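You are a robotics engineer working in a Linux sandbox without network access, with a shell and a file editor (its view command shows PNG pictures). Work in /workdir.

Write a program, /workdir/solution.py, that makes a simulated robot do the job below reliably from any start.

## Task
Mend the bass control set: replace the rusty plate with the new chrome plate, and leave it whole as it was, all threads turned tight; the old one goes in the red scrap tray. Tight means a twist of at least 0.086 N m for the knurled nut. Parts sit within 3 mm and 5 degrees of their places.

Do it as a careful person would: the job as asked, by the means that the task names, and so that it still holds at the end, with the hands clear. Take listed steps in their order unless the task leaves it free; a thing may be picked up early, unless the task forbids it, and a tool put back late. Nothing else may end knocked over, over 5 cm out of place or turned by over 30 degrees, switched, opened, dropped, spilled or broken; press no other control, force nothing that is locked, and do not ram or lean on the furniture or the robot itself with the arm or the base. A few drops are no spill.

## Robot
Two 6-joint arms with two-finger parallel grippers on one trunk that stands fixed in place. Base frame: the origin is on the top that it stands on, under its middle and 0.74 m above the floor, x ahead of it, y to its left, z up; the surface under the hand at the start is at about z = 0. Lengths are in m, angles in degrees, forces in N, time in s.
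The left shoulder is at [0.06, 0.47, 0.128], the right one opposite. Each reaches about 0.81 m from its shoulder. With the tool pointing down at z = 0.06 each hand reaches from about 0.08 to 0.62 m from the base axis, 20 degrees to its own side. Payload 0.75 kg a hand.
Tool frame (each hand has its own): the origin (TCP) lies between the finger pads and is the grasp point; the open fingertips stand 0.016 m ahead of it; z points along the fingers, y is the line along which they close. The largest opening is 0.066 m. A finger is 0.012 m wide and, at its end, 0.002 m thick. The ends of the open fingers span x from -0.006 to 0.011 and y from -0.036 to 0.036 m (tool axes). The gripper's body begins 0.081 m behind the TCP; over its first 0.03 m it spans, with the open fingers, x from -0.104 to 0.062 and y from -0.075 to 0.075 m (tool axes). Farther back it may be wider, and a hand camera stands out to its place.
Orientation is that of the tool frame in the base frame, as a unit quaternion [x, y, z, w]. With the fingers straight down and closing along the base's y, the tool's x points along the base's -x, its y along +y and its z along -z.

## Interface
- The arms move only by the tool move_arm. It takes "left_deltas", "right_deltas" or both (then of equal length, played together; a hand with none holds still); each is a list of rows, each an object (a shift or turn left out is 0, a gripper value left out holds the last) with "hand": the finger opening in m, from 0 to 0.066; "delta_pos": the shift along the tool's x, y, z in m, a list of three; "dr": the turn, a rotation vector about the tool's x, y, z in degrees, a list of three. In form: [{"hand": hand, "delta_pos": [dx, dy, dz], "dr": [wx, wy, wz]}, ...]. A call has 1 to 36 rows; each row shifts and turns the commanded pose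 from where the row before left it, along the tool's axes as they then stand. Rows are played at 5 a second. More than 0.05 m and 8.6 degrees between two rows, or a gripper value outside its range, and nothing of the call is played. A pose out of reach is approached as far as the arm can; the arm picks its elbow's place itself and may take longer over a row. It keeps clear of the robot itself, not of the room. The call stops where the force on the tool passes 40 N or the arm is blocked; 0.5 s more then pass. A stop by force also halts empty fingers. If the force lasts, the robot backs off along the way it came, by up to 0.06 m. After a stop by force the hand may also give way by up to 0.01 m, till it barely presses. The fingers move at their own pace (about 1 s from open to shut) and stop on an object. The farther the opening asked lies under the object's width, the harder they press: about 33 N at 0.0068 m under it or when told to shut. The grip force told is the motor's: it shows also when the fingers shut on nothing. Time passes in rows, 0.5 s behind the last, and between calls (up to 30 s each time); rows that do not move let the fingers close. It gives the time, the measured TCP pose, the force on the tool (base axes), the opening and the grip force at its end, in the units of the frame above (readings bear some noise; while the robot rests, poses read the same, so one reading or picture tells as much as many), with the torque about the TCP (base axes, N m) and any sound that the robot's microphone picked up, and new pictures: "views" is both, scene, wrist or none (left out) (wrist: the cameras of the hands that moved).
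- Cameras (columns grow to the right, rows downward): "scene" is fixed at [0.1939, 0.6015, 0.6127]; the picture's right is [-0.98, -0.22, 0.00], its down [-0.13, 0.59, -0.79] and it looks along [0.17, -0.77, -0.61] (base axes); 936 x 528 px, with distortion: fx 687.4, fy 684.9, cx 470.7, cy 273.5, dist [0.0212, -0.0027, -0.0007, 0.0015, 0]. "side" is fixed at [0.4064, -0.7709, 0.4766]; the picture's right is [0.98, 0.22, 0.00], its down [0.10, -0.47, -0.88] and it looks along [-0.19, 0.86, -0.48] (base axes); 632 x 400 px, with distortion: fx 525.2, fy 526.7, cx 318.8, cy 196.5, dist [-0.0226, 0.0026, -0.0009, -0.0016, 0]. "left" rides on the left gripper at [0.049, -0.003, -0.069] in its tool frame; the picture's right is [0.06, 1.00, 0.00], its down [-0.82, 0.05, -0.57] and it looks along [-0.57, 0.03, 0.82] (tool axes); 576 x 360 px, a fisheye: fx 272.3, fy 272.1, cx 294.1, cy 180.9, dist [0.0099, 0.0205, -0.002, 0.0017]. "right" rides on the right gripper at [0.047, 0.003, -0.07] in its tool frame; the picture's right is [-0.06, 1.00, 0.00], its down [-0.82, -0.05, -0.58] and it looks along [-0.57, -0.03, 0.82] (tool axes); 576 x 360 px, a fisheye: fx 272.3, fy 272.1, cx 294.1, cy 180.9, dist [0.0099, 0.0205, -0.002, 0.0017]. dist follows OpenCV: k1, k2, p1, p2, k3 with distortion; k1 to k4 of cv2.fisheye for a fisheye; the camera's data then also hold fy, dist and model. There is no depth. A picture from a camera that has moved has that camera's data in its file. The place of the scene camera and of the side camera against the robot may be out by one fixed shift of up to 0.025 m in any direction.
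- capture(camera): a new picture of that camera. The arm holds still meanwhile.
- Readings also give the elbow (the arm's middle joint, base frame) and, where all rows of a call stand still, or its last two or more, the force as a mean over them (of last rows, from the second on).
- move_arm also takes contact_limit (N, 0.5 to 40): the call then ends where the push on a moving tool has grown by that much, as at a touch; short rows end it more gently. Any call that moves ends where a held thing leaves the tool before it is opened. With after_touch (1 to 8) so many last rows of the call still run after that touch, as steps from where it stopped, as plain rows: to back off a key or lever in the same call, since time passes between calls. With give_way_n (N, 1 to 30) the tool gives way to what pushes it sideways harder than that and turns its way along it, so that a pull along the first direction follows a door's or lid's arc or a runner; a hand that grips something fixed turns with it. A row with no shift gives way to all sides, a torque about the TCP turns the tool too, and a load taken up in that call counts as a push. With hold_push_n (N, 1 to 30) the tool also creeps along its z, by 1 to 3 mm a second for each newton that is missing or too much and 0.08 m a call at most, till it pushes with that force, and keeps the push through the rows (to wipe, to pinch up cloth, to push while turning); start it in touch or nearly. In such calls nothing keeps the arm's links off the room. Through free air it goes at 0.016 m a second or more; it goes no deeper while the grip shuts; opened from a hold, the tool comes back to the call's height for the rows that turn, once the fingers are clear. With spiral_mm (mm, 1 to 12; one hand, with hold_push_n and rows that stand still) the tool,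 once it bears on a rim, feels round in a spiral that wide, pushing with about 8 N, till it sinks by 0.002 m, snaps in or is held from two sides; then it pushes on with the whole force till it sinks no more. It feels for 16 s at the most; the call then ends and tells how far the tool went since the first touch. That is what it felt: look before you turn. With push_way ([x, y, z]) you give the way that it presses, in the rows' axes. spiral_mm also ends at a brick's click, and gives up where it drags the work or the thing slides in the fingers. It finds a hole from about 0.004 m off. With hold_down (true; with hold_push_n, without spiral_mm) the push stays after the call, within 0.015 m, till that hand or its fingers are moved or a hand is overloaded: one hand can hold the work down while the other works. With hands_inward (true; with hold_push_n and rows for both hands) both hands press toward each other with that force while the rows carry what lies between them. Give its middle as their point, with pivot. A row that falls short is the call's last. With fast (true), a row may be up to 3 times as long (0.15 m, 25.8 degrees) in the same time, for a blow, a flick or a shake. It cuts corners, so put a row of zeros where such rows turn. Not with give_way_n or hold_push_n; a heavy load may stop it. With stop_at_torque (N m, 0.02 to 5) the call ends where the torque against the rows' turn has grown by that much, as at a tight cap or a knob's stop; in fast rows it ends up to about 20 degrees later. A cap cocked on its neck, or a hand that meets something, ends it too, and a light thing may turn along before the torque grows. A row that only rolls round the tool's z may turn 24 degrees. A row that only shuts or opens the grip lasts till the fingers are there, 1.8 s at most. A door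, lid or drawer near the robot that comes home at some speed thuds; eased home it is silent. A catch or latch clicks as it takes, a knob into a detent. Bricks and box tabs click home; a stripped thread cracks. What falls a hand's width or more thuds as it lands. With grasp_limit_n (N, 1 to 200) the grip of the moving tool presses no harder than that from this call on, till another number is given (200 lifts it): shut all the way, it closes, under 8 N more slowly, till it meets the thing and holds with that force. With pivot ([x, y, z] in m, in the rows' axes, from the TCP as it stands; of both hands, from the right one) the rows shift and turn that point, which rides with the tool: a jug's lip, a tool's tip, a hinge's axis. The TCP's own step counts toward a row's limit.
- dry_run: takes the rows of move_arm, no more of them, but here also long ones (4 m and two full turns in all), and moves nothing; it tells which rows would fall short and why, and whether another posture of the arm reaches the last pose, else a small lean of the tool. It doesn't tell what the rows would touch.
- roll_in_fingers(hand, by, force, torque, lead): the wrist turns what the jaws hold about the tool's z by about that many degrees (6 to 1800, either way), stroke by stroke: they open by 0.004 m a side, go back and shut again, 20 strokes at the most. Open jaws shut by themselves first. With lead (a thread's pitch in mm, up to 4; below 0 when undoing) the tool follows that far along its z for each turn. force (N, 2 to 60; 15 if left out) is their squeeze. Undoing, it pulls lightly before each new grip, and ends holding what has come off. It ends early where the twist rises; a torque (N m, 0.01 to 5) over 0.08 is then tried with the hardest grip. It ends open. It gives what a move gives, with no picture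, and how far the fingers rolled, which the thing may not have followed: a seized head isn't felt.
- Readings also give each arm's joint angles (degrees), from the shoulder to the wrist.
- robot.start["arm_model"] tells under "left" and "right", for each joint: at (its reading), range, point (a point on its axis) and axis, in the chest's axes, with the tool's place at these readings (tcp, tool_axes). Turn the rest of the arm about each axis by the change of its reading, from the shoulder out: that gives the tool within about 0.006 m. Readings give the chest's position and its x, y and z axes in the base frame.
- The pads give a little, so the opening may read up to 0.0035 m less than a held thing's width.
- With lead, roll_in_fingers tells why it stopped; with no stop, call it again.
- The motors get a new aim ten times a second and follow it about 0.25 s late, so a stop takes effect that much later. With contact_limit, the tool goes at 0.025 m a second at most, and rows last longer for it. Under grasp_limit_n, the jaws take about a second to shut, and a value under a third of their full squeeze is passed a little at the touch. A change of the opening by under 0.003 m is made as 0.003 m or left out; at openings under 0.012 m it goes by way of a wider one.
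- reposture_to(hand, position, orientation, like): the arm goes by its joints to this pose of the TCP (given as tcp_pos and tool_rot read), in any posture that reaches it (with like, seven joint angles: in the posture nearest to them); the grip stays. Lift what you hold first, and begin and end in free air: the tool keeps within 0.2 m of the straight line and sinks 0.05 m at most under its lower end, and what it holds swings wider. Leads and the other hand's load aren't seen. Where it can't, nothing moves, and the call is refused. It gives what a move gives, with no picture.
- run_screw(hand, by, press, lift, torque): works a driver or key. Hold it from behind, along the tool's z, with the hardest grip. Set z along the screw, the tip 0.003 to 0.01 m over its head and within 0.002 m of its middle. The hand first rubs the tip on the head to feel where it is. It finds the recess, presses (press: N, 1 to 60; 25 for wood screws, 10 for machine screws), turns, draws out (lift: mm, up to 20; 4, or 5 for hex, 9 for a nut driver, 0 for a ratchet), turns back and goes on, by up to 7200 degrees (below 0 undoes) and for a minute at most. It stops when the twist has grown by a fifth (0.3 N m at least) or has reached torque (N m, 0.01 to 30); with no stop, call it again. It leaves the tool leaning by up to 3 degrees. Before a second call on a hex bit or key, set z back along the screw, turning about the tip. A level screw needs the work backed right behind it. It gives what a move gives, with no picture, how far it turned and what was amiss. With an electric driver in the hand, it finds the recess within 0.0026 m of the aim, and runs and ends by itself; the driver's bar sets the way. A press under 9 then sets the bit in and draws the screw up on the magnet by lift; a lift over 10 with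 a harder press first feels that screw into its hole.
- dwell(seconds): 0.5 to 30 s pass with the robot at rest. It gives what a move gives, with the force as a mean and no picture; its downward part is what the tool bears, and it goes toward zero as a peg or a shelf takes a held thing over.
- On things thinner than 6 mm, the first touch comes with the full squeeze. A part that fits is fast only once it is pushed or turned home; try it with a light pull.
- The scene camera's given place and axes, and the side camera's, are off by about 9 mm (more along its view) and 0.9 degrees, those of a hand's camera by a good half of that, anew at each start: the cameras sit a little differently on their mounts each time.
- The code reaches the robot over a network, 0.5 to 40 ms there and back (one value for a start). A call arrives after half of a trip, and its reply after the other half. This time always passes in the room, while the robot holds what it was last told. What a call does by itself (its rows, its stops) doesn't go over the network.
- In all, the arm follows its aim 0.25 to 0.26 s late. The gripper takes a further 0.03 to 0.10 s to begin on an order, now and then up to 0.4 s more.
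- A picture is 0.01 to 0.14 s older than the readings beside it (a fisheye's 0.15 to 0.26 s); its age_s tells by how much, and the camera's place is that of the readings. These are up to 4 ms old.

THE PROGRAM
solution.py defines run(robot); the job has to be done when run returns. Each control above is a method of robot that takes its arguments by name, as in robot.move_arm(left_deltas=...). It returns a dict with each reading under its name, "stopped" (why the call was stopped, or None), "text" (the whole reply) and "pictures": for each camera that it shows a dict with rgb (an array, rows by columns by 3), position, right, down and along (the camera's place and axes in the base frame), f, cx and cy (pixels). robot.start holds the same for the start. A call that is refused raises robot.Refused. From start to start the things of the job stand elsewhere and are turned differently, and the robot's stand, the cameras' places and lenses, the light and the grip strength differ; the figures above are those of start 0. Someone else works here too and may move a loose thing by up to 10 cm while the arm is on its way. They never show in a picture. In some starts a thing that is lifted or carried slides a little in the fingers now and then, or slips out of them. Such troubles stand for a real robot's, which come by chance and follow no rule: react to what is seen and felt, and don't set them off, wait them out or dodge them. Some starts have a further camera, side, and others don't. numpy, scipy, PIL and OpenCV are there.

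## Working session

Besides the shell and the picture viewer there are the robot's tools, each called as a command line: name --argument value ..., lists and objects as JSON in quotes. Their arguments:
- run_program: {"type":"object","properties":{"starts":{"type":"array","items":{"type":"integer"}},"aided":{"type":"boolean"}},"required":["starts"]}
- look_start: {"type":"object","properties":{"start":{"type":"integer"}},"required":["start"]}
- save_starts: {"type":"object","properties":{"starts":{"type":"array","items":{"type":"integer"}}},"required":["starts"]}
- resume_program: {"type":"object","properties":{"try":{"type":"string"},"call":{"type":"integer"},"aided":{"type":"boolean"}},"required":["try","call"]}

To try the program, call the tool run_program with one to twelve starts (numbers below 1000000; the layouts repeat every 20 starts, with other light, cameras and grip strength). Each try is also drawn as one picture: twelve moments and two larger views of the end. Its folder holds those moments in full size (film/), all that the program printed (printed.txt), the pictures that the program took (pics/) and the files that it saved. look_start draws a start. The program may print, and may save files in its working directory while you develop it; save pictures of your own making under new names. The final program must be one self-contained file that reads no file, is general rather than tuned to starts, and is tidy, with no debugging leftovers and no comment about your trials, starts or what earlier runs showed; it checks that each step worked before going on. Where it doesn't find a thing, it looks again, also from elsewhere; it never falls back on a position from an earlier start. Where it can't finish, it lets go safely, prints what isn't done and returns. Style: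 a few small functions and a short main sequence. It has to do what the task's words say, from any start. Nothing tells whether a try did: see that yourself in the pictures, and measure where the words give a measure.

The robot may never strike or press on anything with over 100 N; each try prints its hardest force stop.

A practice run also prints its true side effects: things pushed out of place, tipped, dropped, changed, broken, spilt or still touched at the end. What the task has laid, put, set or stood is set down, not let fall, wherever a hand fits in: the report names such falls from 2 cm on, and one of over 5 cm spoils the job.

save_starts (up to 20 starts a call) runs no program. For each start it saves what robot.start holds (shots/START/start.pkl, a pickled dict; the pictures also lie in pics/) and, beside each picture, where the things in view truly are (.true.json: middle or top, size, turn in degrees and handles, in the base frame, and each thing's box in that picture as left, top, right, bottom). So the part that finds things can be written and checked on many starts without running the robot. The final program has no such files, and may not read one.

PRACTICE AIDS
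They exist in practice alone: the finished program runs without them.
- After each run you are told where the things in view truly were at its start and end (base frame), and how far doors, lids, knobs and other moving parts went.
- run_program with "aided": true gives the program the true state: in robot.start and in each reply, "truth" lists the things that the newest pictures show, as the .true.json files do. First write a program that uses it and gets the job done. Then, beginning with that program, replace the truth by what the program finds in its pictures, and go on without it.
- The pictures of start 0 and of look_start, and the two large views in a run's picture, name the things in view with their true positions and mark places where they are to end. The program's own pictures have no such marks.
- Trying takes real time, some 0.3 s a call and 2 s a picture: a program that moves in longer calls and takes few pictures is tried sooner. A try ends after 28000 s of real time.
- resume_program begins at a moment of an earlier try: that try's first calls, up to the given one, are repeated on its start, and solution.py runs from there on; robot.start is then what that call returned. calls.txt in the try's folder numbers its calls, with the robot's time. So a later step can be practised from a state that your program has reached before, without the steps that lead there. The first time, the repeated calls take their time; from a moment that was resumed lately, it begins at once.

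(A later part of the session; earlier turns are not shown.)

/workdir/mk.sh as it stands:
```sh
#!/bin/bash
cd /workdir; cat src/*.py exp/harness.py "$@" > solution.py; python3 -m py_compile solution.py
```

```bash
cd /workdir && cat src/d_job.py
```

```text
# ---------------------------------------------------------------- knobs and nuts

STROKE = 270              # degrees that the wrist turns between two grips
NUT_OPENING = 0.026
CLEARANCE = 0.0022        # of the turning fingertips over the plate
TIGHT = 0.086             # N m
LEANS = 0, 16, -16, 23, -23, 30, -30
BODY = grid(np.linspace(-0.104, 0.062, 18), np.linspace(-0.075, 0.075, 16), [-0.078])   # the gripper's front


def fit_small(picture, kind, camera, thing, between=None):
    """Correct a knob's or nut's frame across its axis; between is the gap that it shows through."""
    if kind is KNOB:
        layer, edges = picture.light, knob_outline(thing.inner(camera.position))
    else:
        layer, edges = picture.blue, nut_outline()
    if between:
        edges = edges[:, abs(edges[0, :, 1]) < between / 2 - 0.0025]
    return fit_outline(picture, layer, camera, thing, edges, [0.003, 0.002, 1e-5, 0.01, 0.01, 0.01], (6, 4, 3, 2))


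def look_at_load(arm):
    """Where a held knob or nut sits in the fingers, if the picture tells."""
    load, met = fit_small(arm.picture(), arm.held.kind, arm.mount, arm.load, between=arm["gripper_width"])
    return load if met > 0.4 else arm.load


def clutter(picture, thing, x, y):
    """The share of these points round a frame that is seen to be other than bare table."""
    return (plan_view([picture], "table", thing.outer(grid(x, y, [0]))) < -0.5).mean()


def locate(bench, part):
    """Learn where a knob or nut stands on the table, from a hand over it that leans as far as it has to."""
    def grip(thing):
        goals = [Frame(thing.position, bench.base.axes) @ small_load(lean=lean).inverse() for lean in LEANS]
        return next((goal for goal in goals if bench.arm.reaches(goal, margin=0.012)), goals[0])

    part.place = hover(bench.arm, part.kind, part.place, grip, bench.lookalikes(part))


def park(bench, part):
    """Stand the held knob or nut on a free place on the table."""
    arm = bench.arm
    around = np.linspace(-0.024, 0.024, 13)
    for spot in free_spots(bench, part):
        goal = arm.grip_at(spot)
        arm.travel(goal)
        if clutter(arm.picture(), spot, around, 1.3 * around) < 0.05:
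            arm.align(goal)
            if arm.touch(goal) < 0.006:
                part.place = levelled(arm.tool @ arm.load, 0)
                arm.let_go(SMALL_OPENING)
                return locate(bench, part)
    raise Trouble(f"there is no room for the {part.kind.name}")


def clears_set(base, goal):
    """Whether the open fingers and the gripper's body stay clear of the set with the hand at goal."""
    points = base.inner(goal.outer(np.r_[finger_outline(SMALL_OPENING)[0], BODY]))
    heights = np.where(outside(CHROME, points) < 0.005, KNOB_TOP, BASE_TOP)
    return (points[:, 2] > heights)[outside(BASE, points) < 0.001].all()


def choose_small_grip(bench, thing):
    """A round thing's frame, turned as the hand with most room would be, and its frame in that hand; or None."""
    picture, square = bench.arm.picture(), Frame(thing.position, bench.base.axes)
    along, across = np.linspace(-0.016, 0.016, 9), np.outer([-1, 1], np.linspace(0.016, 0.032, 5)).ravel()
    costs = {(angle, lean): clutter(picture, spun(square, angle), along, across) + abs(angle) / 400 + abs(lean) / 100
             for angle in range(-90, 91, 30) for lean in LEANS}
    for angle, lean in sorted(costs, key=costs.get):
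        goal = spun(square, angle) @ small_load(lean=lean).inverse()
        if clears_set(bench.base, goal) and bench.arm.reaches(goal, margin=0.008):
            return spun(square, angle), small_load(lean=lean)


def get_over(bench, part):
    """Bring a hand that reaches it over a knob or nut on the table. Returns the part's frame, turned as the hand is."""
    def rank(arm):
        return arm.stretch(over(upright_grip(part.place))) > REACH, norm(part.seat.position - arm.shoulder)

    for arm in sorted(bench.arms, key=rank):
        bench.use(arm).fingers(SMALL_OPENING)
        locate(bench, part)
        grip = choose_small_grip(bench, part.place)
        if grip:
            thing, arm.load = grip
            return hover(arm, part.kind, thing, arm.grip_at, bench.lookalikes(part))
    raise Trouble(f"the {part.kind.name} is out of reach")


def pick_up(bench, part):
    """Take a knob or nut from the table, with the fingertips close to its foot."""
    thing = get_over(bench, part)
    arm, kind = bench.arm, part.kind
    arm.align(arm.grip_at(thing))
    arm.glide(raised(arm.grip_at(thing), 0.035))
    picture = arm.picture()
    thing, score = find([picture], kind, thing, 0.008)
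    thing, met = fit_small(picture, kind, arm.tool @ arm.mount, thing)
    if score < kind.least or met < 0.25:
        raise Trouble(f"the {kind.name} does not stand under the hand")
    if not arm.skim(arm.grip_at(thing), kind.height / 5):
        raise Trouble(f"the fingers did not get beside the {kind.name}")
    if not arm.grasp(kind):
        raise Trouble(f"the fingers missed the {kind.name}")
    arm.held, arm.load = part, Frame(arm.tool.inner(thing.position) * [1, 0, 1], arm.load.axes)
    arm.glide(raised(arm.tool, 0.01))
    arm.load = spun(look_at_load(arm), wrapped(part.place.yaw - thing.yaw) * (kind is KNOB))


def lower_on_shaft(bench, seat, slack):
    """Thread the held knob or nut over its shaft, till it bears within slack of the seat."""
    arm = bench.arm
    if norm(arm.load.axes[:2, 2]) > 0.1 or not arm.reaches(arm.grip_at(seat)):
        raise Trouble(f"this grip does not bring the {arm.held.kind.name} to its shaft")
    for x, y in MM * np.array([[0, 0], [0, 0], [-1.3, 0], [1.3, 0], [0, -1.3], [0, 1.3]]):
        goal = arm.grip_at(seat.nudged([x, y, 0, 0, 0, 0]))
        approach(bench, goal)
        arm.descend(raised(goal, SHAFT_TOP + 0.003 - seat.position[2]), within=0.0008)
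        if arm.touch(goal) < slack:
            return
        arm.relax()
    raise Trouble(f"the {arm.held.kind.name} did not go over its shaft")


def grasp_on_shaft(arm, part):
    """Shut the fingers on a part that is on the set."""
    if not arm.grasp(part.kind):
        raise Trouble(f"the {part.kind.name} is not between the fingers")
    part.place = None


def pull_knob(bench, knob):
    arm = bench.nearest_arm(knob.seat)
    arm.load = small_load(0.002)
    goal = arm.grip_at(knob.seat)
    arm.fingers(SMALL_OPENING)
    approach(bench, goal)
    if not arm.descend(goal, within=0.002):
        raise Trouble("the fingers did not get beside the knob")
    arm.relax()
    grasp_on_shaft(arm, knob)
    if not arm.glide(raised(arm.tool, 0.013), push=25) or not arm.grips(KNOB):
        raise Trouble("the knob did not come off")
    arm.held = knob
    arm.glide(raised(arm.tool, 0.003))


def push_knob(bench, knob):
    arm = bench.arm
    lower_on_shaft(bench, knob.seat, slack=0.006)
    if "snap" not in arm.reply["text"]:
        arm.press(KNOB_FOOT + TIP - 0.004, push=22)
    if "snap" not in arm.reply["text"]:
        raise Trouble("the knob did not snap home")
    knob.place = arm.held = None
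    arm.let_go(SMALL_OPENING)


def stroke_start(arm, seat, wrist_turn):
    """The seat, turned so that a hand that holds a nut on it has its wrist at that angle."""
    return spun(seat, wrist_turn - arm.wrist_turn(upright_grip(seat)))


def get_round_nut(bench, nut, wrist_turn):
    """Bring the open fingers round a nut on its shaft, just clear of the plate, which they feel for."""
    arm = bench.nearest_arm(nut.seat)
    goal = upright_grip(stroke_start(arm, nut.seat, wrist_turn))
    arm.fingers(NUT_OPENING)
    approach(bench, goal)
    if not arm.skim(goal, CLEARANCE):
        raise Trouble("the fingers did not get beside the nut")
    return arm


def regrip(arm, nut, wrist_turn, height=CLEARANCE):
    """Let the nut go, turn the wrist to the start of a stroke, and take the nut again."""
    arm.fingers(NUT_OPENING)
    arm.roll(arm.wrist_turn(arm.tool) - wrist_turn)
    arm.shift(0.6 * (nut.seat.outer(height * UP) - arm.tool.outer([GRIP_X, 0, TIP])))
    grasp_on_shaft(arm, nut)


def turn_nut(arm, nut, angle):
    """Turn a nut that is on its shaft, where it cannot fall. Tells whether the fingers still have it."""
    arm.held = None
    nut.wound += angle
    return arm.roll(angle) and arm["gripper_width"] > NUT.half[0]


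def undo_nut(bench, nut):
    arm = get_round_nut(bench, nut, -STROKE / 2)
    for _ in range(14):
        regrip(arm, nut, -STROKE / 2, CLEARANCE + 0.003 * np.clip(1 - nut.wound / THREAD_TURN, 0, 1))
        if turn_nut(arm, nut, -STROKE) and nut.wound < 0:
            arm.load = small_load(arm.tool.position[2] - TIP - THREAD_TOP)
            if arm.glide(raised(arm.tool, 0.004), step=0.0015) and arm.glide(raised(arm.tool, 0.008)) and arm.grips(NUT):
                arm.held = nut
                arm.glide(raised(arm.tool, 0.006))
                return
            arm = get_round_nut(bench, nut, -STROKE / 2)
    raise Trouble("the nut did not come off")


def start_nut(bench, nut):
    arm = bench.arm
    lower_on_shaft(bench, levelled(stroke_start(arm, nut.seat, STROKE / 2), THREAD_TOP), slack=0.008)
    nut.place, nut.wound, nut.twists = None, 0, []
    turn_nut(arm, nut, STROKE)
    arm.let_go(NUT_OPENING)


def tighten_stroke(arm, nut):
    """One stroke in short steps. Tells whether the twist has risen well over that of the free nut."""
    excess = 0
    while arm.wrist_turn(arm.tool) > -STROKE / 2 and turn_nut(arm, nut, 10):
        nut.twists.append(arm["torque"][2])
        excess = max(excess + nut.twists[-1] - np.median(nut.twists) - TIGHT, 0)
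        if excess > 2 * TIGHT:
            return True
    return excess > TIGHT and arm["gripper_width"] < NUT.half[0]


def tighten_nut(bench, nut):
    """Run the nut down in whole strokes, and feel for the plate in the last ones."""
    arm = get_round_nut(bench, nut, STROKE / 2)
    while nut.wound < 2 * THREAD_TURN:
        regrip(arm, nut, STROKE / 2)
        if nut.wound + 2 * STROKE < THREAD_TURN:
            turn_nut(arm, nut, STROKE)
            nut.twists.append(arm["torque"][2])
        elif tighten_stroke(arm, nut):
            arm.fingers(NUT_OPENING)
            arm.let_go(NUT_OPENING)
            return
    raise Trouble("the nut does not get tight")


# ---------------------------------------------------------------- plates

PLATE_OPENING = 0.046


def either_way(arm, thing, load):
    """The hand's frame that has a plate at thing, whichever way round it reaches best; or None."""
    goals = [spun(thing, angle) @ load.inverse() for angle in (0, 180)]
    goals.sort(key=lambda goal: arm.stretch(goal) + 1e-4 * abs(arm.wrist_turn(goal)))
    return next((goal for goal in goals if arm.reaches(goal)), None)


def plate_goal(arm, thing):
    goal = either_way(arm, thing, arm.load)
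    if goal is None:
        raise Trouble("the plate's place is out of reach")
    return goal


def choose_plate_grip(bench, part, place):
    """Set to work the arm, with the most upright hand, that can bring a plate from there to where it belongs."""
    places = place, raised(bench.tray, 0.01) if part is bench.rusty else part.seat
    bench.arm.retire()
    for load in map(plate_load, (0, 8, -8, 16, -16, 24, -24)):
        for arm in sorted(bench.arms, key=lambda arm: sum(norm(place.position - arm.shoulder) for place in places)):
            if all(either_way(arm, place, load) for place in places):
                bench.use(arm).load = load
                arm.fingers(PLATE_OPENING)
                return arm
    raise Trouble("no arm reaches both of the plate's places")


def across_tray(arm, tray):
    """Where the hand sees the tray past the plate that it carries."""
    goal = plate_goal(arm, raised(tray, 0.01))
    view = raised(rolled(goal, 90 * np.sign(arm.wrist_turn(goal))), 0.13)
    return arm.within_reach(view @ Frame([0.015, 0, 0], np.eye(3)))


def pull_plate(arm, part, goal, height):
    """Take a plate that lies on the pots with the hand at goal, and draw it up over the shafts to that height."""
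    if not arm.glide(goal) and arm.tool.position[2] > goal.position[2] + 0.006:
        raise Trouble(f"the fingers did not get beside the {part.kind.name}")
    arm.relax()
    grasp_on_shaft(arm, part)
    if not arm.glide(raised(arm.tool, height), push=18) or not arm.grips(part.kind):
        raise Trouble(f"the {part.kind.name} did not come off")
    arm.held = part


def lift_plate(bench, part):
    arm = choose_plate_grip(bench, part, part.seat)
    goal = plate_goal(arm, part.seat)
    approach(bench, goal)
    pull_plate(arm, part, goal, 0.028)


def lay_in_tray(bench, rusty):
    arm = bench.arm
    bench.tray = hover(arm, TRAY, bench.tray, lambda tray: across_tray(arm, tray))
    goal = plate_goal(arm, raised(bench.tray, 0.01))
    arm.travel(goal)
    if arm.touch(goal) > 0.012:
        raise Trouble("the rusty plate did not go down into the tray")
    rusty.place = levelled(arm.tool @ arm.load, 0)
    arm.let_go(0.038)
    picture = arm.picture()
    plate, score = find([picture], RUSTY, rusty.place, 0.03)
    beside = plate.outer(grid([-0.021, 0.021], np.linspace(-0.07, 0.07, 8), [0.004]))
    if score < RUSTY.least or plan_view([picture], "red", beside).sum() <= 0:
        raise Trouble("the rusty plate does not lie in the tray")


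def look_at_plate(arm, picture, kind, plate, spread):
    """Correct the frame of a plate under the hand, which is good to about spread in its own axes."""
    camera, origin = plate.inverse() @ arm.tool @ arm.mount, Frame(np.zeros(3), np.eye(3))
    layer = picture.blue if kind.holes else picture.rust
    seen, met = fit_outline(picture, layer, camera, origin, plate_outline(), spread, (14, 14, 10, 6, 3, 2, 2))
    if met < 0.4:
        raise Trouble(f"the {kind.name} is no longer under the hand")
    return plate @ seen


def look_at_held_plate(arm, picture):
    """Where the chrome plate sits in the fingers, if the picture tells."""
    load, met = fit_outline(picture, picture.blue, arm.mount, arm.load, plate_outline(),
                            [0.002, 0.0007, 0.003, 1, 4, 1.5], (12, 8, 5, 3, 2, 2))
    return load if met > 0.35 else arm.load


def look_at_laid_plate(bench, seat):
    """The frame of the chrome plate, once it has been let go on the pots."""
    picture = approach(bench, upright_grip(bench.base))
    plate, met = fit_outline(picture, picture.blue, picture.tool @ picture.mount, seat, plate_outline(holes=()),
                             [0.002, 0.002, 0.006, 2, 4, 1.5], (14, 10, 6, 3, 2, 2))
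    if met < 0.5:
        raise Trouble("the chrome plate does not lie on the pots")
    return plate


def way_out(picture, plate):
    """The way away from wood that a fallen plate lies on or against; None if it lies free."""
    strips = [grid(side * np.linspace(0.02, 0.032, 4), np.linspace(-0.06, 0.06, 13), [0]) for side in (-1, 1)]
    wood = [(plan_view([picture], "wood", plate.outer(strip)) > 0).mean() for strip in strips]
    if plate.position[2] < REST_TOP - 0.005 and max(wood) > 0.08:
        return np.copysign(1, wood[0] - wood[1]) * levelled(plate, 0).axes[:, 0]


def drag_plate(arm, part, way):
    """Press the fingertips on a plate that cannot be gripped where it lies, and draw it aside."""
    goal = arm.grip_at(levelled(part.place, 0.008))
    arm.fingers(0.012)
    arm.align(goal)
    arm.glide(goal, push=3.5)
    arm.wipe(0.04 * way)
    part.place = Frame(part.place.position + 0.02 * way, part.place.axes)
    raise Trouble(f"the {part.kind.name} did not lie free")


def pick_up_plate(bench, part):
    """Take a plate from where it lies, as deep between the fingers as what is under it allows."""
    def grip(plate):
        part.place = plate
        return plate_goal(arm, plate)

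    arm, kind = choose_plate_grip(bench, part, part.place), part.kind
    plate = grip(hover(arm, kind, part.place, grip)) @ arm.load
    picture = arm.picture()
    plate = part.place = look_at_plate(arm, picture, kind, plate, [0.005, 0.005, 0.01, 3, 0.7, 3])
    way = way_out(picture, plate)
    if way is not None:
        drag_plate(arm, part, way)
    arm.align(arm.grip_at(plate))
    arm.glide(arm.grip_at(raised(plate, 0.03)))
    plate = look_at_plate(arm, arm.picture(), kind, plate, [0.002, 0.002, 0.003, 1, 0.5, 1])
    if arm.glide(arm.grip_at(plate), push=3.5):
        arm.relax()
    else:
        arm.load = arm.tool.inverse() @ plate
    if not arm.grasp(kind):
        raise Trouble(f"the fingers missed the {kind.name}")
    arm.held = part
    arm.glide(raised(arm.tool, 0.015))
    if part is bench.chrome:
        arm.load = look_at_held_plate(arm, arm.picture())


def seat_chrome_plate(bench, chrome):
    """Lower the plate over the shafts and let it slide down the bushings; where it catches, shift it."""
    arm = bench.arm
    seat = plate_goal(arm, chrome.seat) @ arm.load
    arm.rise()
    arm.shift([min(seat.position[0] - arm.tool.position[0], 0), 0, 0])
    load = look_at_held_plate(arm, approach(bench, arm.grip_at(seat)))
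    if norm(load.position - arm.load.position) > 0.0014:
        arm.load = load
    goal = arm.grip_at(seat)
    for _ in range(6):
        arm.descend(raised(goal, 0.026), within=0.0008)
        arm.glide(raised(goal, 0.013))
        if arm.tool.position[2] > goal.position[2] + 0.02:
            raise Trouble("the chrome plate did not go over the shafts")
        chrome.fell_at(seat)
        arm.let_go(PLATE_OPENING)
        plate = look_at_laid_plate(bench, seat)
        if plate.position[2] < seat.position[2] + 0.0022:
            chrome.place = None
            return
        arm.travel(goal)
        pull_plate(arm, chrome, raised(goal, plate.position[2] - seat.position[2]), 0.028)
        goal = seat @ levelled(plate, seat.position[2]).inverse() @ goal
    raise Trouble("the chrome plate does not go down on the pots")


# ---------------------------------------------------------------- the job

def back_off(bench):
    """After a trouble: take the hand up and away, and stand a held knob or nut on the table."""
    arm = bench.arm
    if not arm.held:
        arm.let_go(arm["gripper_width"] + 0.01 if arm["gripper_width"] < 0.025 else PLATE_OPENING)
    elif arm.held.kind in (KNOB, NUT):
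        park(bench, arm.held)
    else:
        arm.relax()
        arm.rise()


def persist(bench, step, *arguments):
    """Do a step; after a trouble, back off and take it up again from how things then stand."""
    for attempt in range(10):
        try:
            if attempt:
                back_off(bench)
            return step(bench, *arguments)
        except Trouble as trouble:
            last = trouble
    raise last


def take(bench, part):
    """Get a part into the hand, from where it lies or from its seat. One that fell over that is sought there first."""
    off_seat, off_table = {"knob": (pull_knob, pick_up), "nut": (undo_nut, pick_up)}.get(
        part.kind.name, (lift_plate, pick_up_plate))
    if bench.arm.held is not part:
        seated, part.over_seat = part.over_seat or not part.place, False
        (off_seat if seated else off_table)(bench, part)


def carry(bench, part, put):
    take(bench, part)
    put(bench, part)


def fit_nut(bench, nut):
    """Start a nut and tighten it; one that has been spinning without getting tight is started afresh."""
    if nut.wound >= 2 * THREAD_TURN:
        nut.wound = THREAD_TURN
        carry(bench, nut, park)
    if nut.place:
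        carry(bench, nut, start_nut)
    tighten_nut(bench, nut)


def steps(bench):
    """The job in order: what each step does, its function and its arguments."""
    knobs, nuts = list(enumerate(bench.knobs, 1)), list(enumerate(bench.nuts, 1))[::-1]
    return ([(f"pull knob {n} off", carry, knob, park) for n, knob in knobs]
            + [(f"undo nut {n}", carry, nut, park) for n, nut in nuts]
            + [("lay the rusty plate in the tray", carry, bench.rusty, lay_in_tray)]
            + [("fit the chrome plate", carry, bench.chrome, seat_chrome_plate)]
            + [(f"fit and tighten nut {n}", fit_nut, nut) for n, nut in nuts]
            + [(f"push knob {n} on", carry, knob, push_knob) for n, knob in knobs])


def clear_hands(bench):
    """Set down whatever is still held, where it came from, and take the hand away."""
    arm, part = bench.arm, bench.arm.held
    with suppress(Trouble, arm.robot.Refused):
        if part:
            goal = arm.grip_at(part.place or part.seat)
            arm.travel(goal)
            arm.glide(raised(goal, -0.02))
        if arm.tool.position[2] < CRUISE - 0.01:
            arm.let_go(PLATE_OPENING)
        arm.retire()


def run(robot):
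    bench = Bench(robot)
    to_do = [("the whole job",)]
    try:
        persist(bench, survey)
        to_do = steps(bench)
        while to_do:
            persist(bench, *to_do[0][1:])
            del to_do[0]
        print("The chrome plate is fitted, its nuts are tight, the knobs are on and the rusty plate is in the tray.")
    except (Trouble, robot.Refused) as trouble:
        print(f"Stopped, as {trouble}. Not done: {'; '.join(step[0] for step in to_do)}.")
    clear_hands(bench)
```

```bash
cd /workdir && cat exp/harness.py && cat exp/drop5.py && ls runs/058_start1 && cat runs/058_start1/printed.txt | head -60
```

```text
import pickle as _pk, os as _os, traceback as _tb, time as _time
np.set_printoptions(precision=2,suppress=True,linewidth=200)
LOG=[]; ARMS={}; TRACE=[]; SPY=[None]; BENCH=[None]; DEPTH=[0]
_init=Arm.__init__
def _init2(s,robot,side): _init(s,robot,side); ARMS[side]=s
Arm.__init__=_init2
_binit=Bench.__init__
def _binit2(s,robot): _binit(s,robot); BENCH[0]=s
Bench.__init__=_binit2
def tr(*a): TRACE.append('%4d %s'%(SPY[0].n,'  '*DEPTH[0])+' '.join(str(x) for x in a))
def _plain(v):
    if isinstance(v,Frame): return ('F',v.position,v.axes)
    if isinstance(v,Kind): return ('K',v.name,v.height)
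    if isinstance(v,Arm): return ('A',v.side)
    if isinstance(v,Part): return ('Q',_plain(vars(v)))
    if isinstance(v,Picture): return ('P',v.shot,_plain(v.tool),_plain(v.mount),v.opening,v.held,v.tint)
    if isinstance(v,dict): return {k:_plain(x) for k,x in v.items()}
    if isinstance(v,list): return [_plain(x) for x in v]
    if isinstance(v,tuple): return ('T',[_plain(x) for x in v])
    return v
def _live(v):
    if isinstance(v,tuple):
        if v[0]=='F': return Frame(v[1],v[2])
        if v[0]=='K':
            return [k for k in globals().values() if isinstance(k,Kind) and k.name==v[1]][0]
        if v[0]=='A': return ARMS[v[1]]
        if v[0]=='Q': q=Part(None,None); vars(q).update(_live(v[1])); return q
        if v[0]=='P': return Picture(v[1],_live(v[2]),_live(v[3]),*v[4:])
        return tuple(_live(x) for x in v[1])
    if isinstance(v,dict): return {k:_live(x) for k,x in v.items()}
    if isinstance(v,list): return [_live(x) for x in v]
    return v
_pinit=Picture.__init__
def _pinit2(s,shot,*a): _pinit(s,shot,*a); s.shot=shot
Picture.__init__=_pinit2
STATES={}
def _snap():
    b=BENCH[0]
    STATES[SPY[0].n]=dict(bench=_plain(vars(b)),arms={a.side:_plain({k:v for k,v in vars(a).items() if k not in('robot','reply')}) for a in b.arms})
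def restore(robot,run,n):
    S=_pk.load(open('/workdir/runs/%s/log.pkl'%run,'rb'))['states'][n]; robot.n=n
    b=Bench.__new__(Bench); BENCH[0]=b
    for side in S['arms']: a=Arm.__new__(Arm); a.robot=robot; ARMS[side]=a
    for side,v in S['arms'].items(): vars(ARMS[side]).update(_live(v)); ARMS[side].note(robot.dwell(seconds=0.5))
    vars(b).update(_live(S['bench']))
    for a in b.arms:
        if isinstance(a.held,Part): a.held=[p for p in b.knobs+b.nuts+[b.rusty,b.chrome] if p.kind.name==a.held.kind.name and norm(p.seat.position-a.held.seat.position)<1e-6][0]
    return b
def go_on(bench,first,last=None):
    for _,*step in steps(bench)[first:last]: persist(bench,*step)
    bench.arm.retire()
class Spy:
    def __init__(s,robot): s._r=robot; s.start=robot.start; s.Refused=robot.Refused; s.n=0; SPY[0]=s
    def __getattr__(s,name):
        f=getattr(s._r,name)
        def call(**k):
            r=f(**k); s.n+=1
            rec=dict(n=s.n,name=name,k=k,r=dict(r))
            if name=='capture':
                a=ARMS.get(k['camera'])
                if a is not None: rec['arm']=dict(read=(a.read.position,a.read.axes),tool=(a.tool.position,a.tool.axes),error=a.error.copy(),mount=(a.mount.position,a.mount.axes),opening=a['gripper_width'],side=a.side,held=tuple(a.held.kind.half) if a.held else (0,0),tint=a.tint,load=(a.load.position,a.load.axes) if a.load else None)
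            LOG.append(rec)
            if name=='dry_run':
                if 'short' in r['text']: tr('[dry]',r['text'][:160].replace('\n',' / '))
            elif name!='capture' and text(r): tr('[%s] %s'%(name,text(r)[:200]))
            return r
        return call
def truth(robot,name): return [t for t in robot.start['truth'] if t['name']==name]
def text(r): return ' / '.join(l for l in r['text'].split('\n') if l and not l.startswith(('left_','right_','chest','time','left joints','right joints')))
def mm(v): return (np.asarray(v)*1000).round(1)
def err(a): return np.r_[a.error*[1e3,1e3,1e3,1,1,1],turn_vector(a.twist.axes)[2]].round(1)
def fr(f): return '%s %s'%(mm(f.position),turn_vector(f.axes@(DOWN if f.axes[2,2]<0 else np.eye(3))).round(1))
def state(a): return '%s tip %s F %s w %.1f'%(a.side[0],mm(a.tool.outer([GRIP_X,0,TIP])),np.array(a['wrist_force']).round(0),a['gripper_width']*1e3)
def _wrap(owner,name,say):
    f=getattr(owner,name) if owner else globals().get(name)
    if f is None: return
    def g(*a,**k):
        r=f(*a,**k); m=say(r,*a,**k)
        if m: tr(name,m)
        return r
    setattr(owner,name,g) if owner else globals().__setitem__(name,g)
def _step(name):
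    f=globals().get(name)
    if f is None: return
    def g(*a,**k):
        if DEPTH[0]==0 and BENCH[0] and BENCH[0].chrome and name!='survey': _snap()
        tr('>>',name,*[x.kind.name+str(mm(x.seat.position[1])) for x in a if isinstance(x,Part)]); DEPTH[0]+=1
        try: return f(*a,**k)
        except Trouble as e:
            if not getattr(e,"told",0): e.told=1; tr("!!",name,repr(e)); "slipped" in str(e) and "PLAN" in globals() and 0 or print(SPY[0].n,str(e).replace("the ","").replace("chrome plate","")[:28],end="; ")
            raise
        finally: DEPTH[0]-=1
    globals()[name]=g
_wrap(None,'find',lambda r,p,k,near,rad,*a,**kw:'%s r%d %s d %s s %.2f'%(k.name,rad*1e3,fr(r[0]),mm(r[0].position-near.position)[:2],r[1]))
_wrap(None,'fit_base',lambda r,p,*a:'%s d %s'%(r[1],(r[0].beyond(p.tool)*[1e3,1e3,1e3,1,1,1]).round(1)))
_wrap(None,'fit_outline',lambda r,p,l,c,t,*a:'%s d %s q %.2f'%(fr(r[0]),(r[0].beyond(t)*[1e3,1e3,1e3,1,1,1]).round(1),r[1]))
_wrap(None,'fit_mount',lambda r,*a:'%.2f'%r[1])
_wrap(None,'measure_base',lambda r,*a:fr(r))
_wrap(Arm,'correct',lambda r,a,t:'%s %s'%(a.side[0],err(a)))
_wrap(Arm,'glide',lambda r,a,g,*x,**k:'%s miss %s %s'%(r,(a.tool.beyond(g)*[1e3,1e3,1e3,1,1,1]).round(1),state(a)))
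_wrap(Arm,'press',lambda r,a,h,*x,**k:'dz %.1f %s'%((a.tool.position[2]-h)*1e3,state(a)))
_wrap(Arm,'wipe',lambda r,a,v:'%s %s'%(mm(v),state(a)))
_wrap(Arm,'touch',lambda r,*a,**k:'%.1f'%(r*1e3))
_wrap(Arm,'grasp',lambda r,a,k:'%s %s'%(r,state(a)))
_wrap(Arm,'roll',lambda r,a,x,**k:'%d tz %.2f j %d %s'%(x,a['torque'][2],a['joint angles'][6],state(a)) if a['gripper_width']<0.02 else '')
for _n in 'survey carry park pick_up pull_knob push_knob undo_nut fit_nut scrap_rusty_plate fit_chrome_plate search approach hover choose_plate_grip start_nut tighten_nut pick_up_plate lift_plate lay_in_tray seat_chrome_plate back_off drag_plate'.split(): _step(_n)
_run=run
def run(robot):
    spy=Spy(robot); t0=_time.time()
    try: globals().get('main',_run)(spy)
    except Trouble as e: print("END",repr(e))
    except Exception: print(_tb.format_exc()[-500:]); tr(_tb.format_exc())
    finally:
        print('calls',spy.n,'real',round(_time.time()-t0))
        _pk.dump(dict(log=LOG,start=dict(robot.start),states=STATES),open('log.pkl','wb')); open('trace.txt','w').write('\n'.join(TRACE)+'\n')

def main(robot):
    bench=Bench(robot); persist(bench,survey); rng=np.random.default_rng(); u=rng.uniform
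    part=bench.chrome; home=part.place
    def lift(bench,part):
        take(bench,part); bench.arm.rise()
    for i in range(6):
        n0=robot.n
        try: persist(bench,lift,part)
        except Trouble as e: print('GAVE UP',e); return clear_hands(bench)
        arm=bench.arm
        print('  got',mm(arm.load.position).round(),(turn_vector(arm.load.axes@plate_load(0).axes.T)).round(0))
        if i==5: break
        while True:
            d=np.r_[u(-.035,.035),0,0]*1.7+[0,u(-.03,.03),0]
            th=spun(Frame(np.r_[home.outer(d)[:2],u(.03,.05)],home.axes),u(-25,25))
            ends=th.outer(grid([0],np.linspace(-.07,.07,9),[0]))
            if outside(BASE,bench.base.inner(ends)).min()<0.02: continue
            goal=either_way(arm,th,arm.load)
            if goal: break
        arm.travel(goal); arm.glide(goal); arm.fingers(PLATE_OPENING); part.fell_at(arm.tool@arm.load); arm.rise()
        T=tell(robot,arm,'chrome plate',th.position*[1,1,0]); m=('DROP',robot.n,T and (T[0][0][2],T[0][1])); print(*m,end=' '); tr(*m)
    clear_hands(bench)
def persist(bench, step, *arguments):
    for attempt in range(5):
        try:
            if attempt: back_off(bench)
            return step(bench, *arguments)
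        except Trouble as trouble: last = trouble
    raise last
calls.txt
film
film.png
log.pkl
pics
printed.txt
solution.py
trace.txt
  got [2. 0. 8.] [ 1. -1. -0.]
DROP 154 (19, 0)   got [ 2. -0.  9.] [ 1. -1. -0.]
DROP 232 (1, 0) 281  slipped out of fingers; 351  slipped out of fingers; 421  slipped out of fingers; 487  slipped out of fingers; 556  slipped out of fingers; GAVE UP the chrome plate slipped out of the fingers
calls 574 real 531
```

```bash
cd /workdir && awk '$1>=230 && $1<=425' runs/058_start1/trace.txt | cut -c1-220
```

```text
 232 DROP 232 (1, 0)
 232 >> pick_up_plate chrome plate23.0
 232   >> choose_plate_grip chrome plate23.0
 237   >> hover
 242     find chrome plate r30 [403.9 264.6   0. ] [  0.    0.  108.7] d [-2. -6.] s 0.90
 245   fit_outline [1.1 1.2 0. ] [-1.1 -0.1  1.5] d [ 1.1  1.2  0.  -1.1 -0.1  1.5] q 0.96
 261   glide True miss [-0.  -0.4  0.6  0.3 -0.2 -0.1] l tip [405.3 263.5  23.6] F [ 2. -1.  4.] w 45.9
 263   fit_outline [-4.2  1.9 -1. ] [ 0.7 -0.1  0.7] d [-4.2  1.9 -1.   0.7 -0.1  0.7] q 0.93
 270   glide False miss [-0.6  0.5  9.5  0.1  0.6  0.1] l tip [404.9 268.9   1.5] F [-3.  1.  9.] w 45.9
 271   grasp True l tip [406.2 266.1   1.3] F [-3. -0.  7.] w 30.3
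 281   [move_arm] stopped in row 1 (left hand): the held thing left the tool; the commanded pose is now the measured one
 281   !! pick_up_plate Trouble('the chrome plate slipped out of the fingers')
 281 >> back_off
 298   glide True miss [-1.5  0.8  0.4  0.5  0.8 -0.2] l tip [400.6 270.   31.4] F [ 1.  0. -6.] w 10.0
 299 >> pick_up_plate chrome plate23.0
 299   >> choose_plate_grip chrome plate23.0
 304   >> hover
 309     find chrome plate r30 [399.6 272.9   0. ] [  0.    0.  -69.4] d [-4.  4.] s 0.90
 312   fit_outline [ 0.2 -0.1 -0.8] [-0.9 -0.  -0.6] d [ 0.2 -0.1 -0.8 -0.9 -0.  -0.6] q 0.99
 330   glide True miss [ 0.2  0.1 -0.   0.1 -0.4  0.1] l tip [399.7 272.8  22.2] F [ 2. -1.  4.] w 45.9
 332   fit_outline [-3.9  1.9 -0.1] [ 0.6 -0.1  0.6] d [-3.9  1.9 -0.1  0.6 -0.1  0.6] q 0.97
 339   glide False miss [ 0.1 -0.1  9.  -0.3  0.2  0. ] l tip [400.  276.8   1.1] F [ 1. -1.  8.] w 45.9
 340   grasp True l tip [401.1 275.1   1.2] F [ 0. -2.  6.] w 30.3
 351   [move_arm] stopped in row 1 (left hand): the held thing left the tool; the commanded pose is now the measured one
 351   !! pick_up_plate Trouble('the chrome plate slipped out of the fingers')
 351 >> back_off
 368   glide True miss [-0.8  0.4  1.3  0.5  0.8 -0.2] l tip [396.3 278.8  36. ] F [ 4. -2. -5.] w 10.0
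 369 >> pick_up_plate chrome plate23.0
 369   >> choose_plate_grip chrome plate23.0
 374   >> hover
 379     find chrome plate r30 [393.7 280.9   0. ] [  0.    0.  -72.1] d [-4.  2.] s 0.90
 382   fit_outline [-1.2  0.8 -1. ] [-1.  -0.1  1. ] d [-1.2  0.8 -1.  -1.  -0.1  1. ] q 1.00
 400   glide True miss [ 0.2  0.  -0.2 -0.1 -0.3  0. ] l tip [394.3 282.3  21.8] F [ 2. -1.  3.] w 45.9
 402   fit_outline [-4.1  1.7  0.1] [ 0.9 -0.1  0.9] d [-4.1  1.7  0.1  0.9 -0.1  0.9] q 0.94
 409   glide False miss [-0.1 -0.4  9.1 -0.4  0.8 -0. ] l tip [394.1 286.2   1.2] F [ 3. -2. 12.] w 45.5
 410   grasp True l tip [395.7 283.1   0.7] F [ 3. -4.  7.] w 31.1
 421   [move_arm] stopped in row 1 (left hand): the held thing left the tool; the commanded pose is now the measured one
 421   !! pick_up_plate Trouble('the chrome plate slipped out of the fingers')
 421 >> back_off
```

```bash
cd /workdir && ./mk.sh && mkdir -p old && rm -rf old/src_059 && cp -r src old/src_059 && tail -5 solution.py
```

```text
    except Trouble as e: print("END",repr(e))
    except Exception: print(_tb.format_exc()[-500:]); tr(_tb.format_exc())
    finally:
        print('calls',spy.n,'real',round(_time.time()-t0))
        _pk.dump(dict(log=LOG,start=dict(robot.start),states=STATES),open('log.pkl','wb')); open('trace.txt','w').write('\n'.join(TRACE)+'\n')
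```

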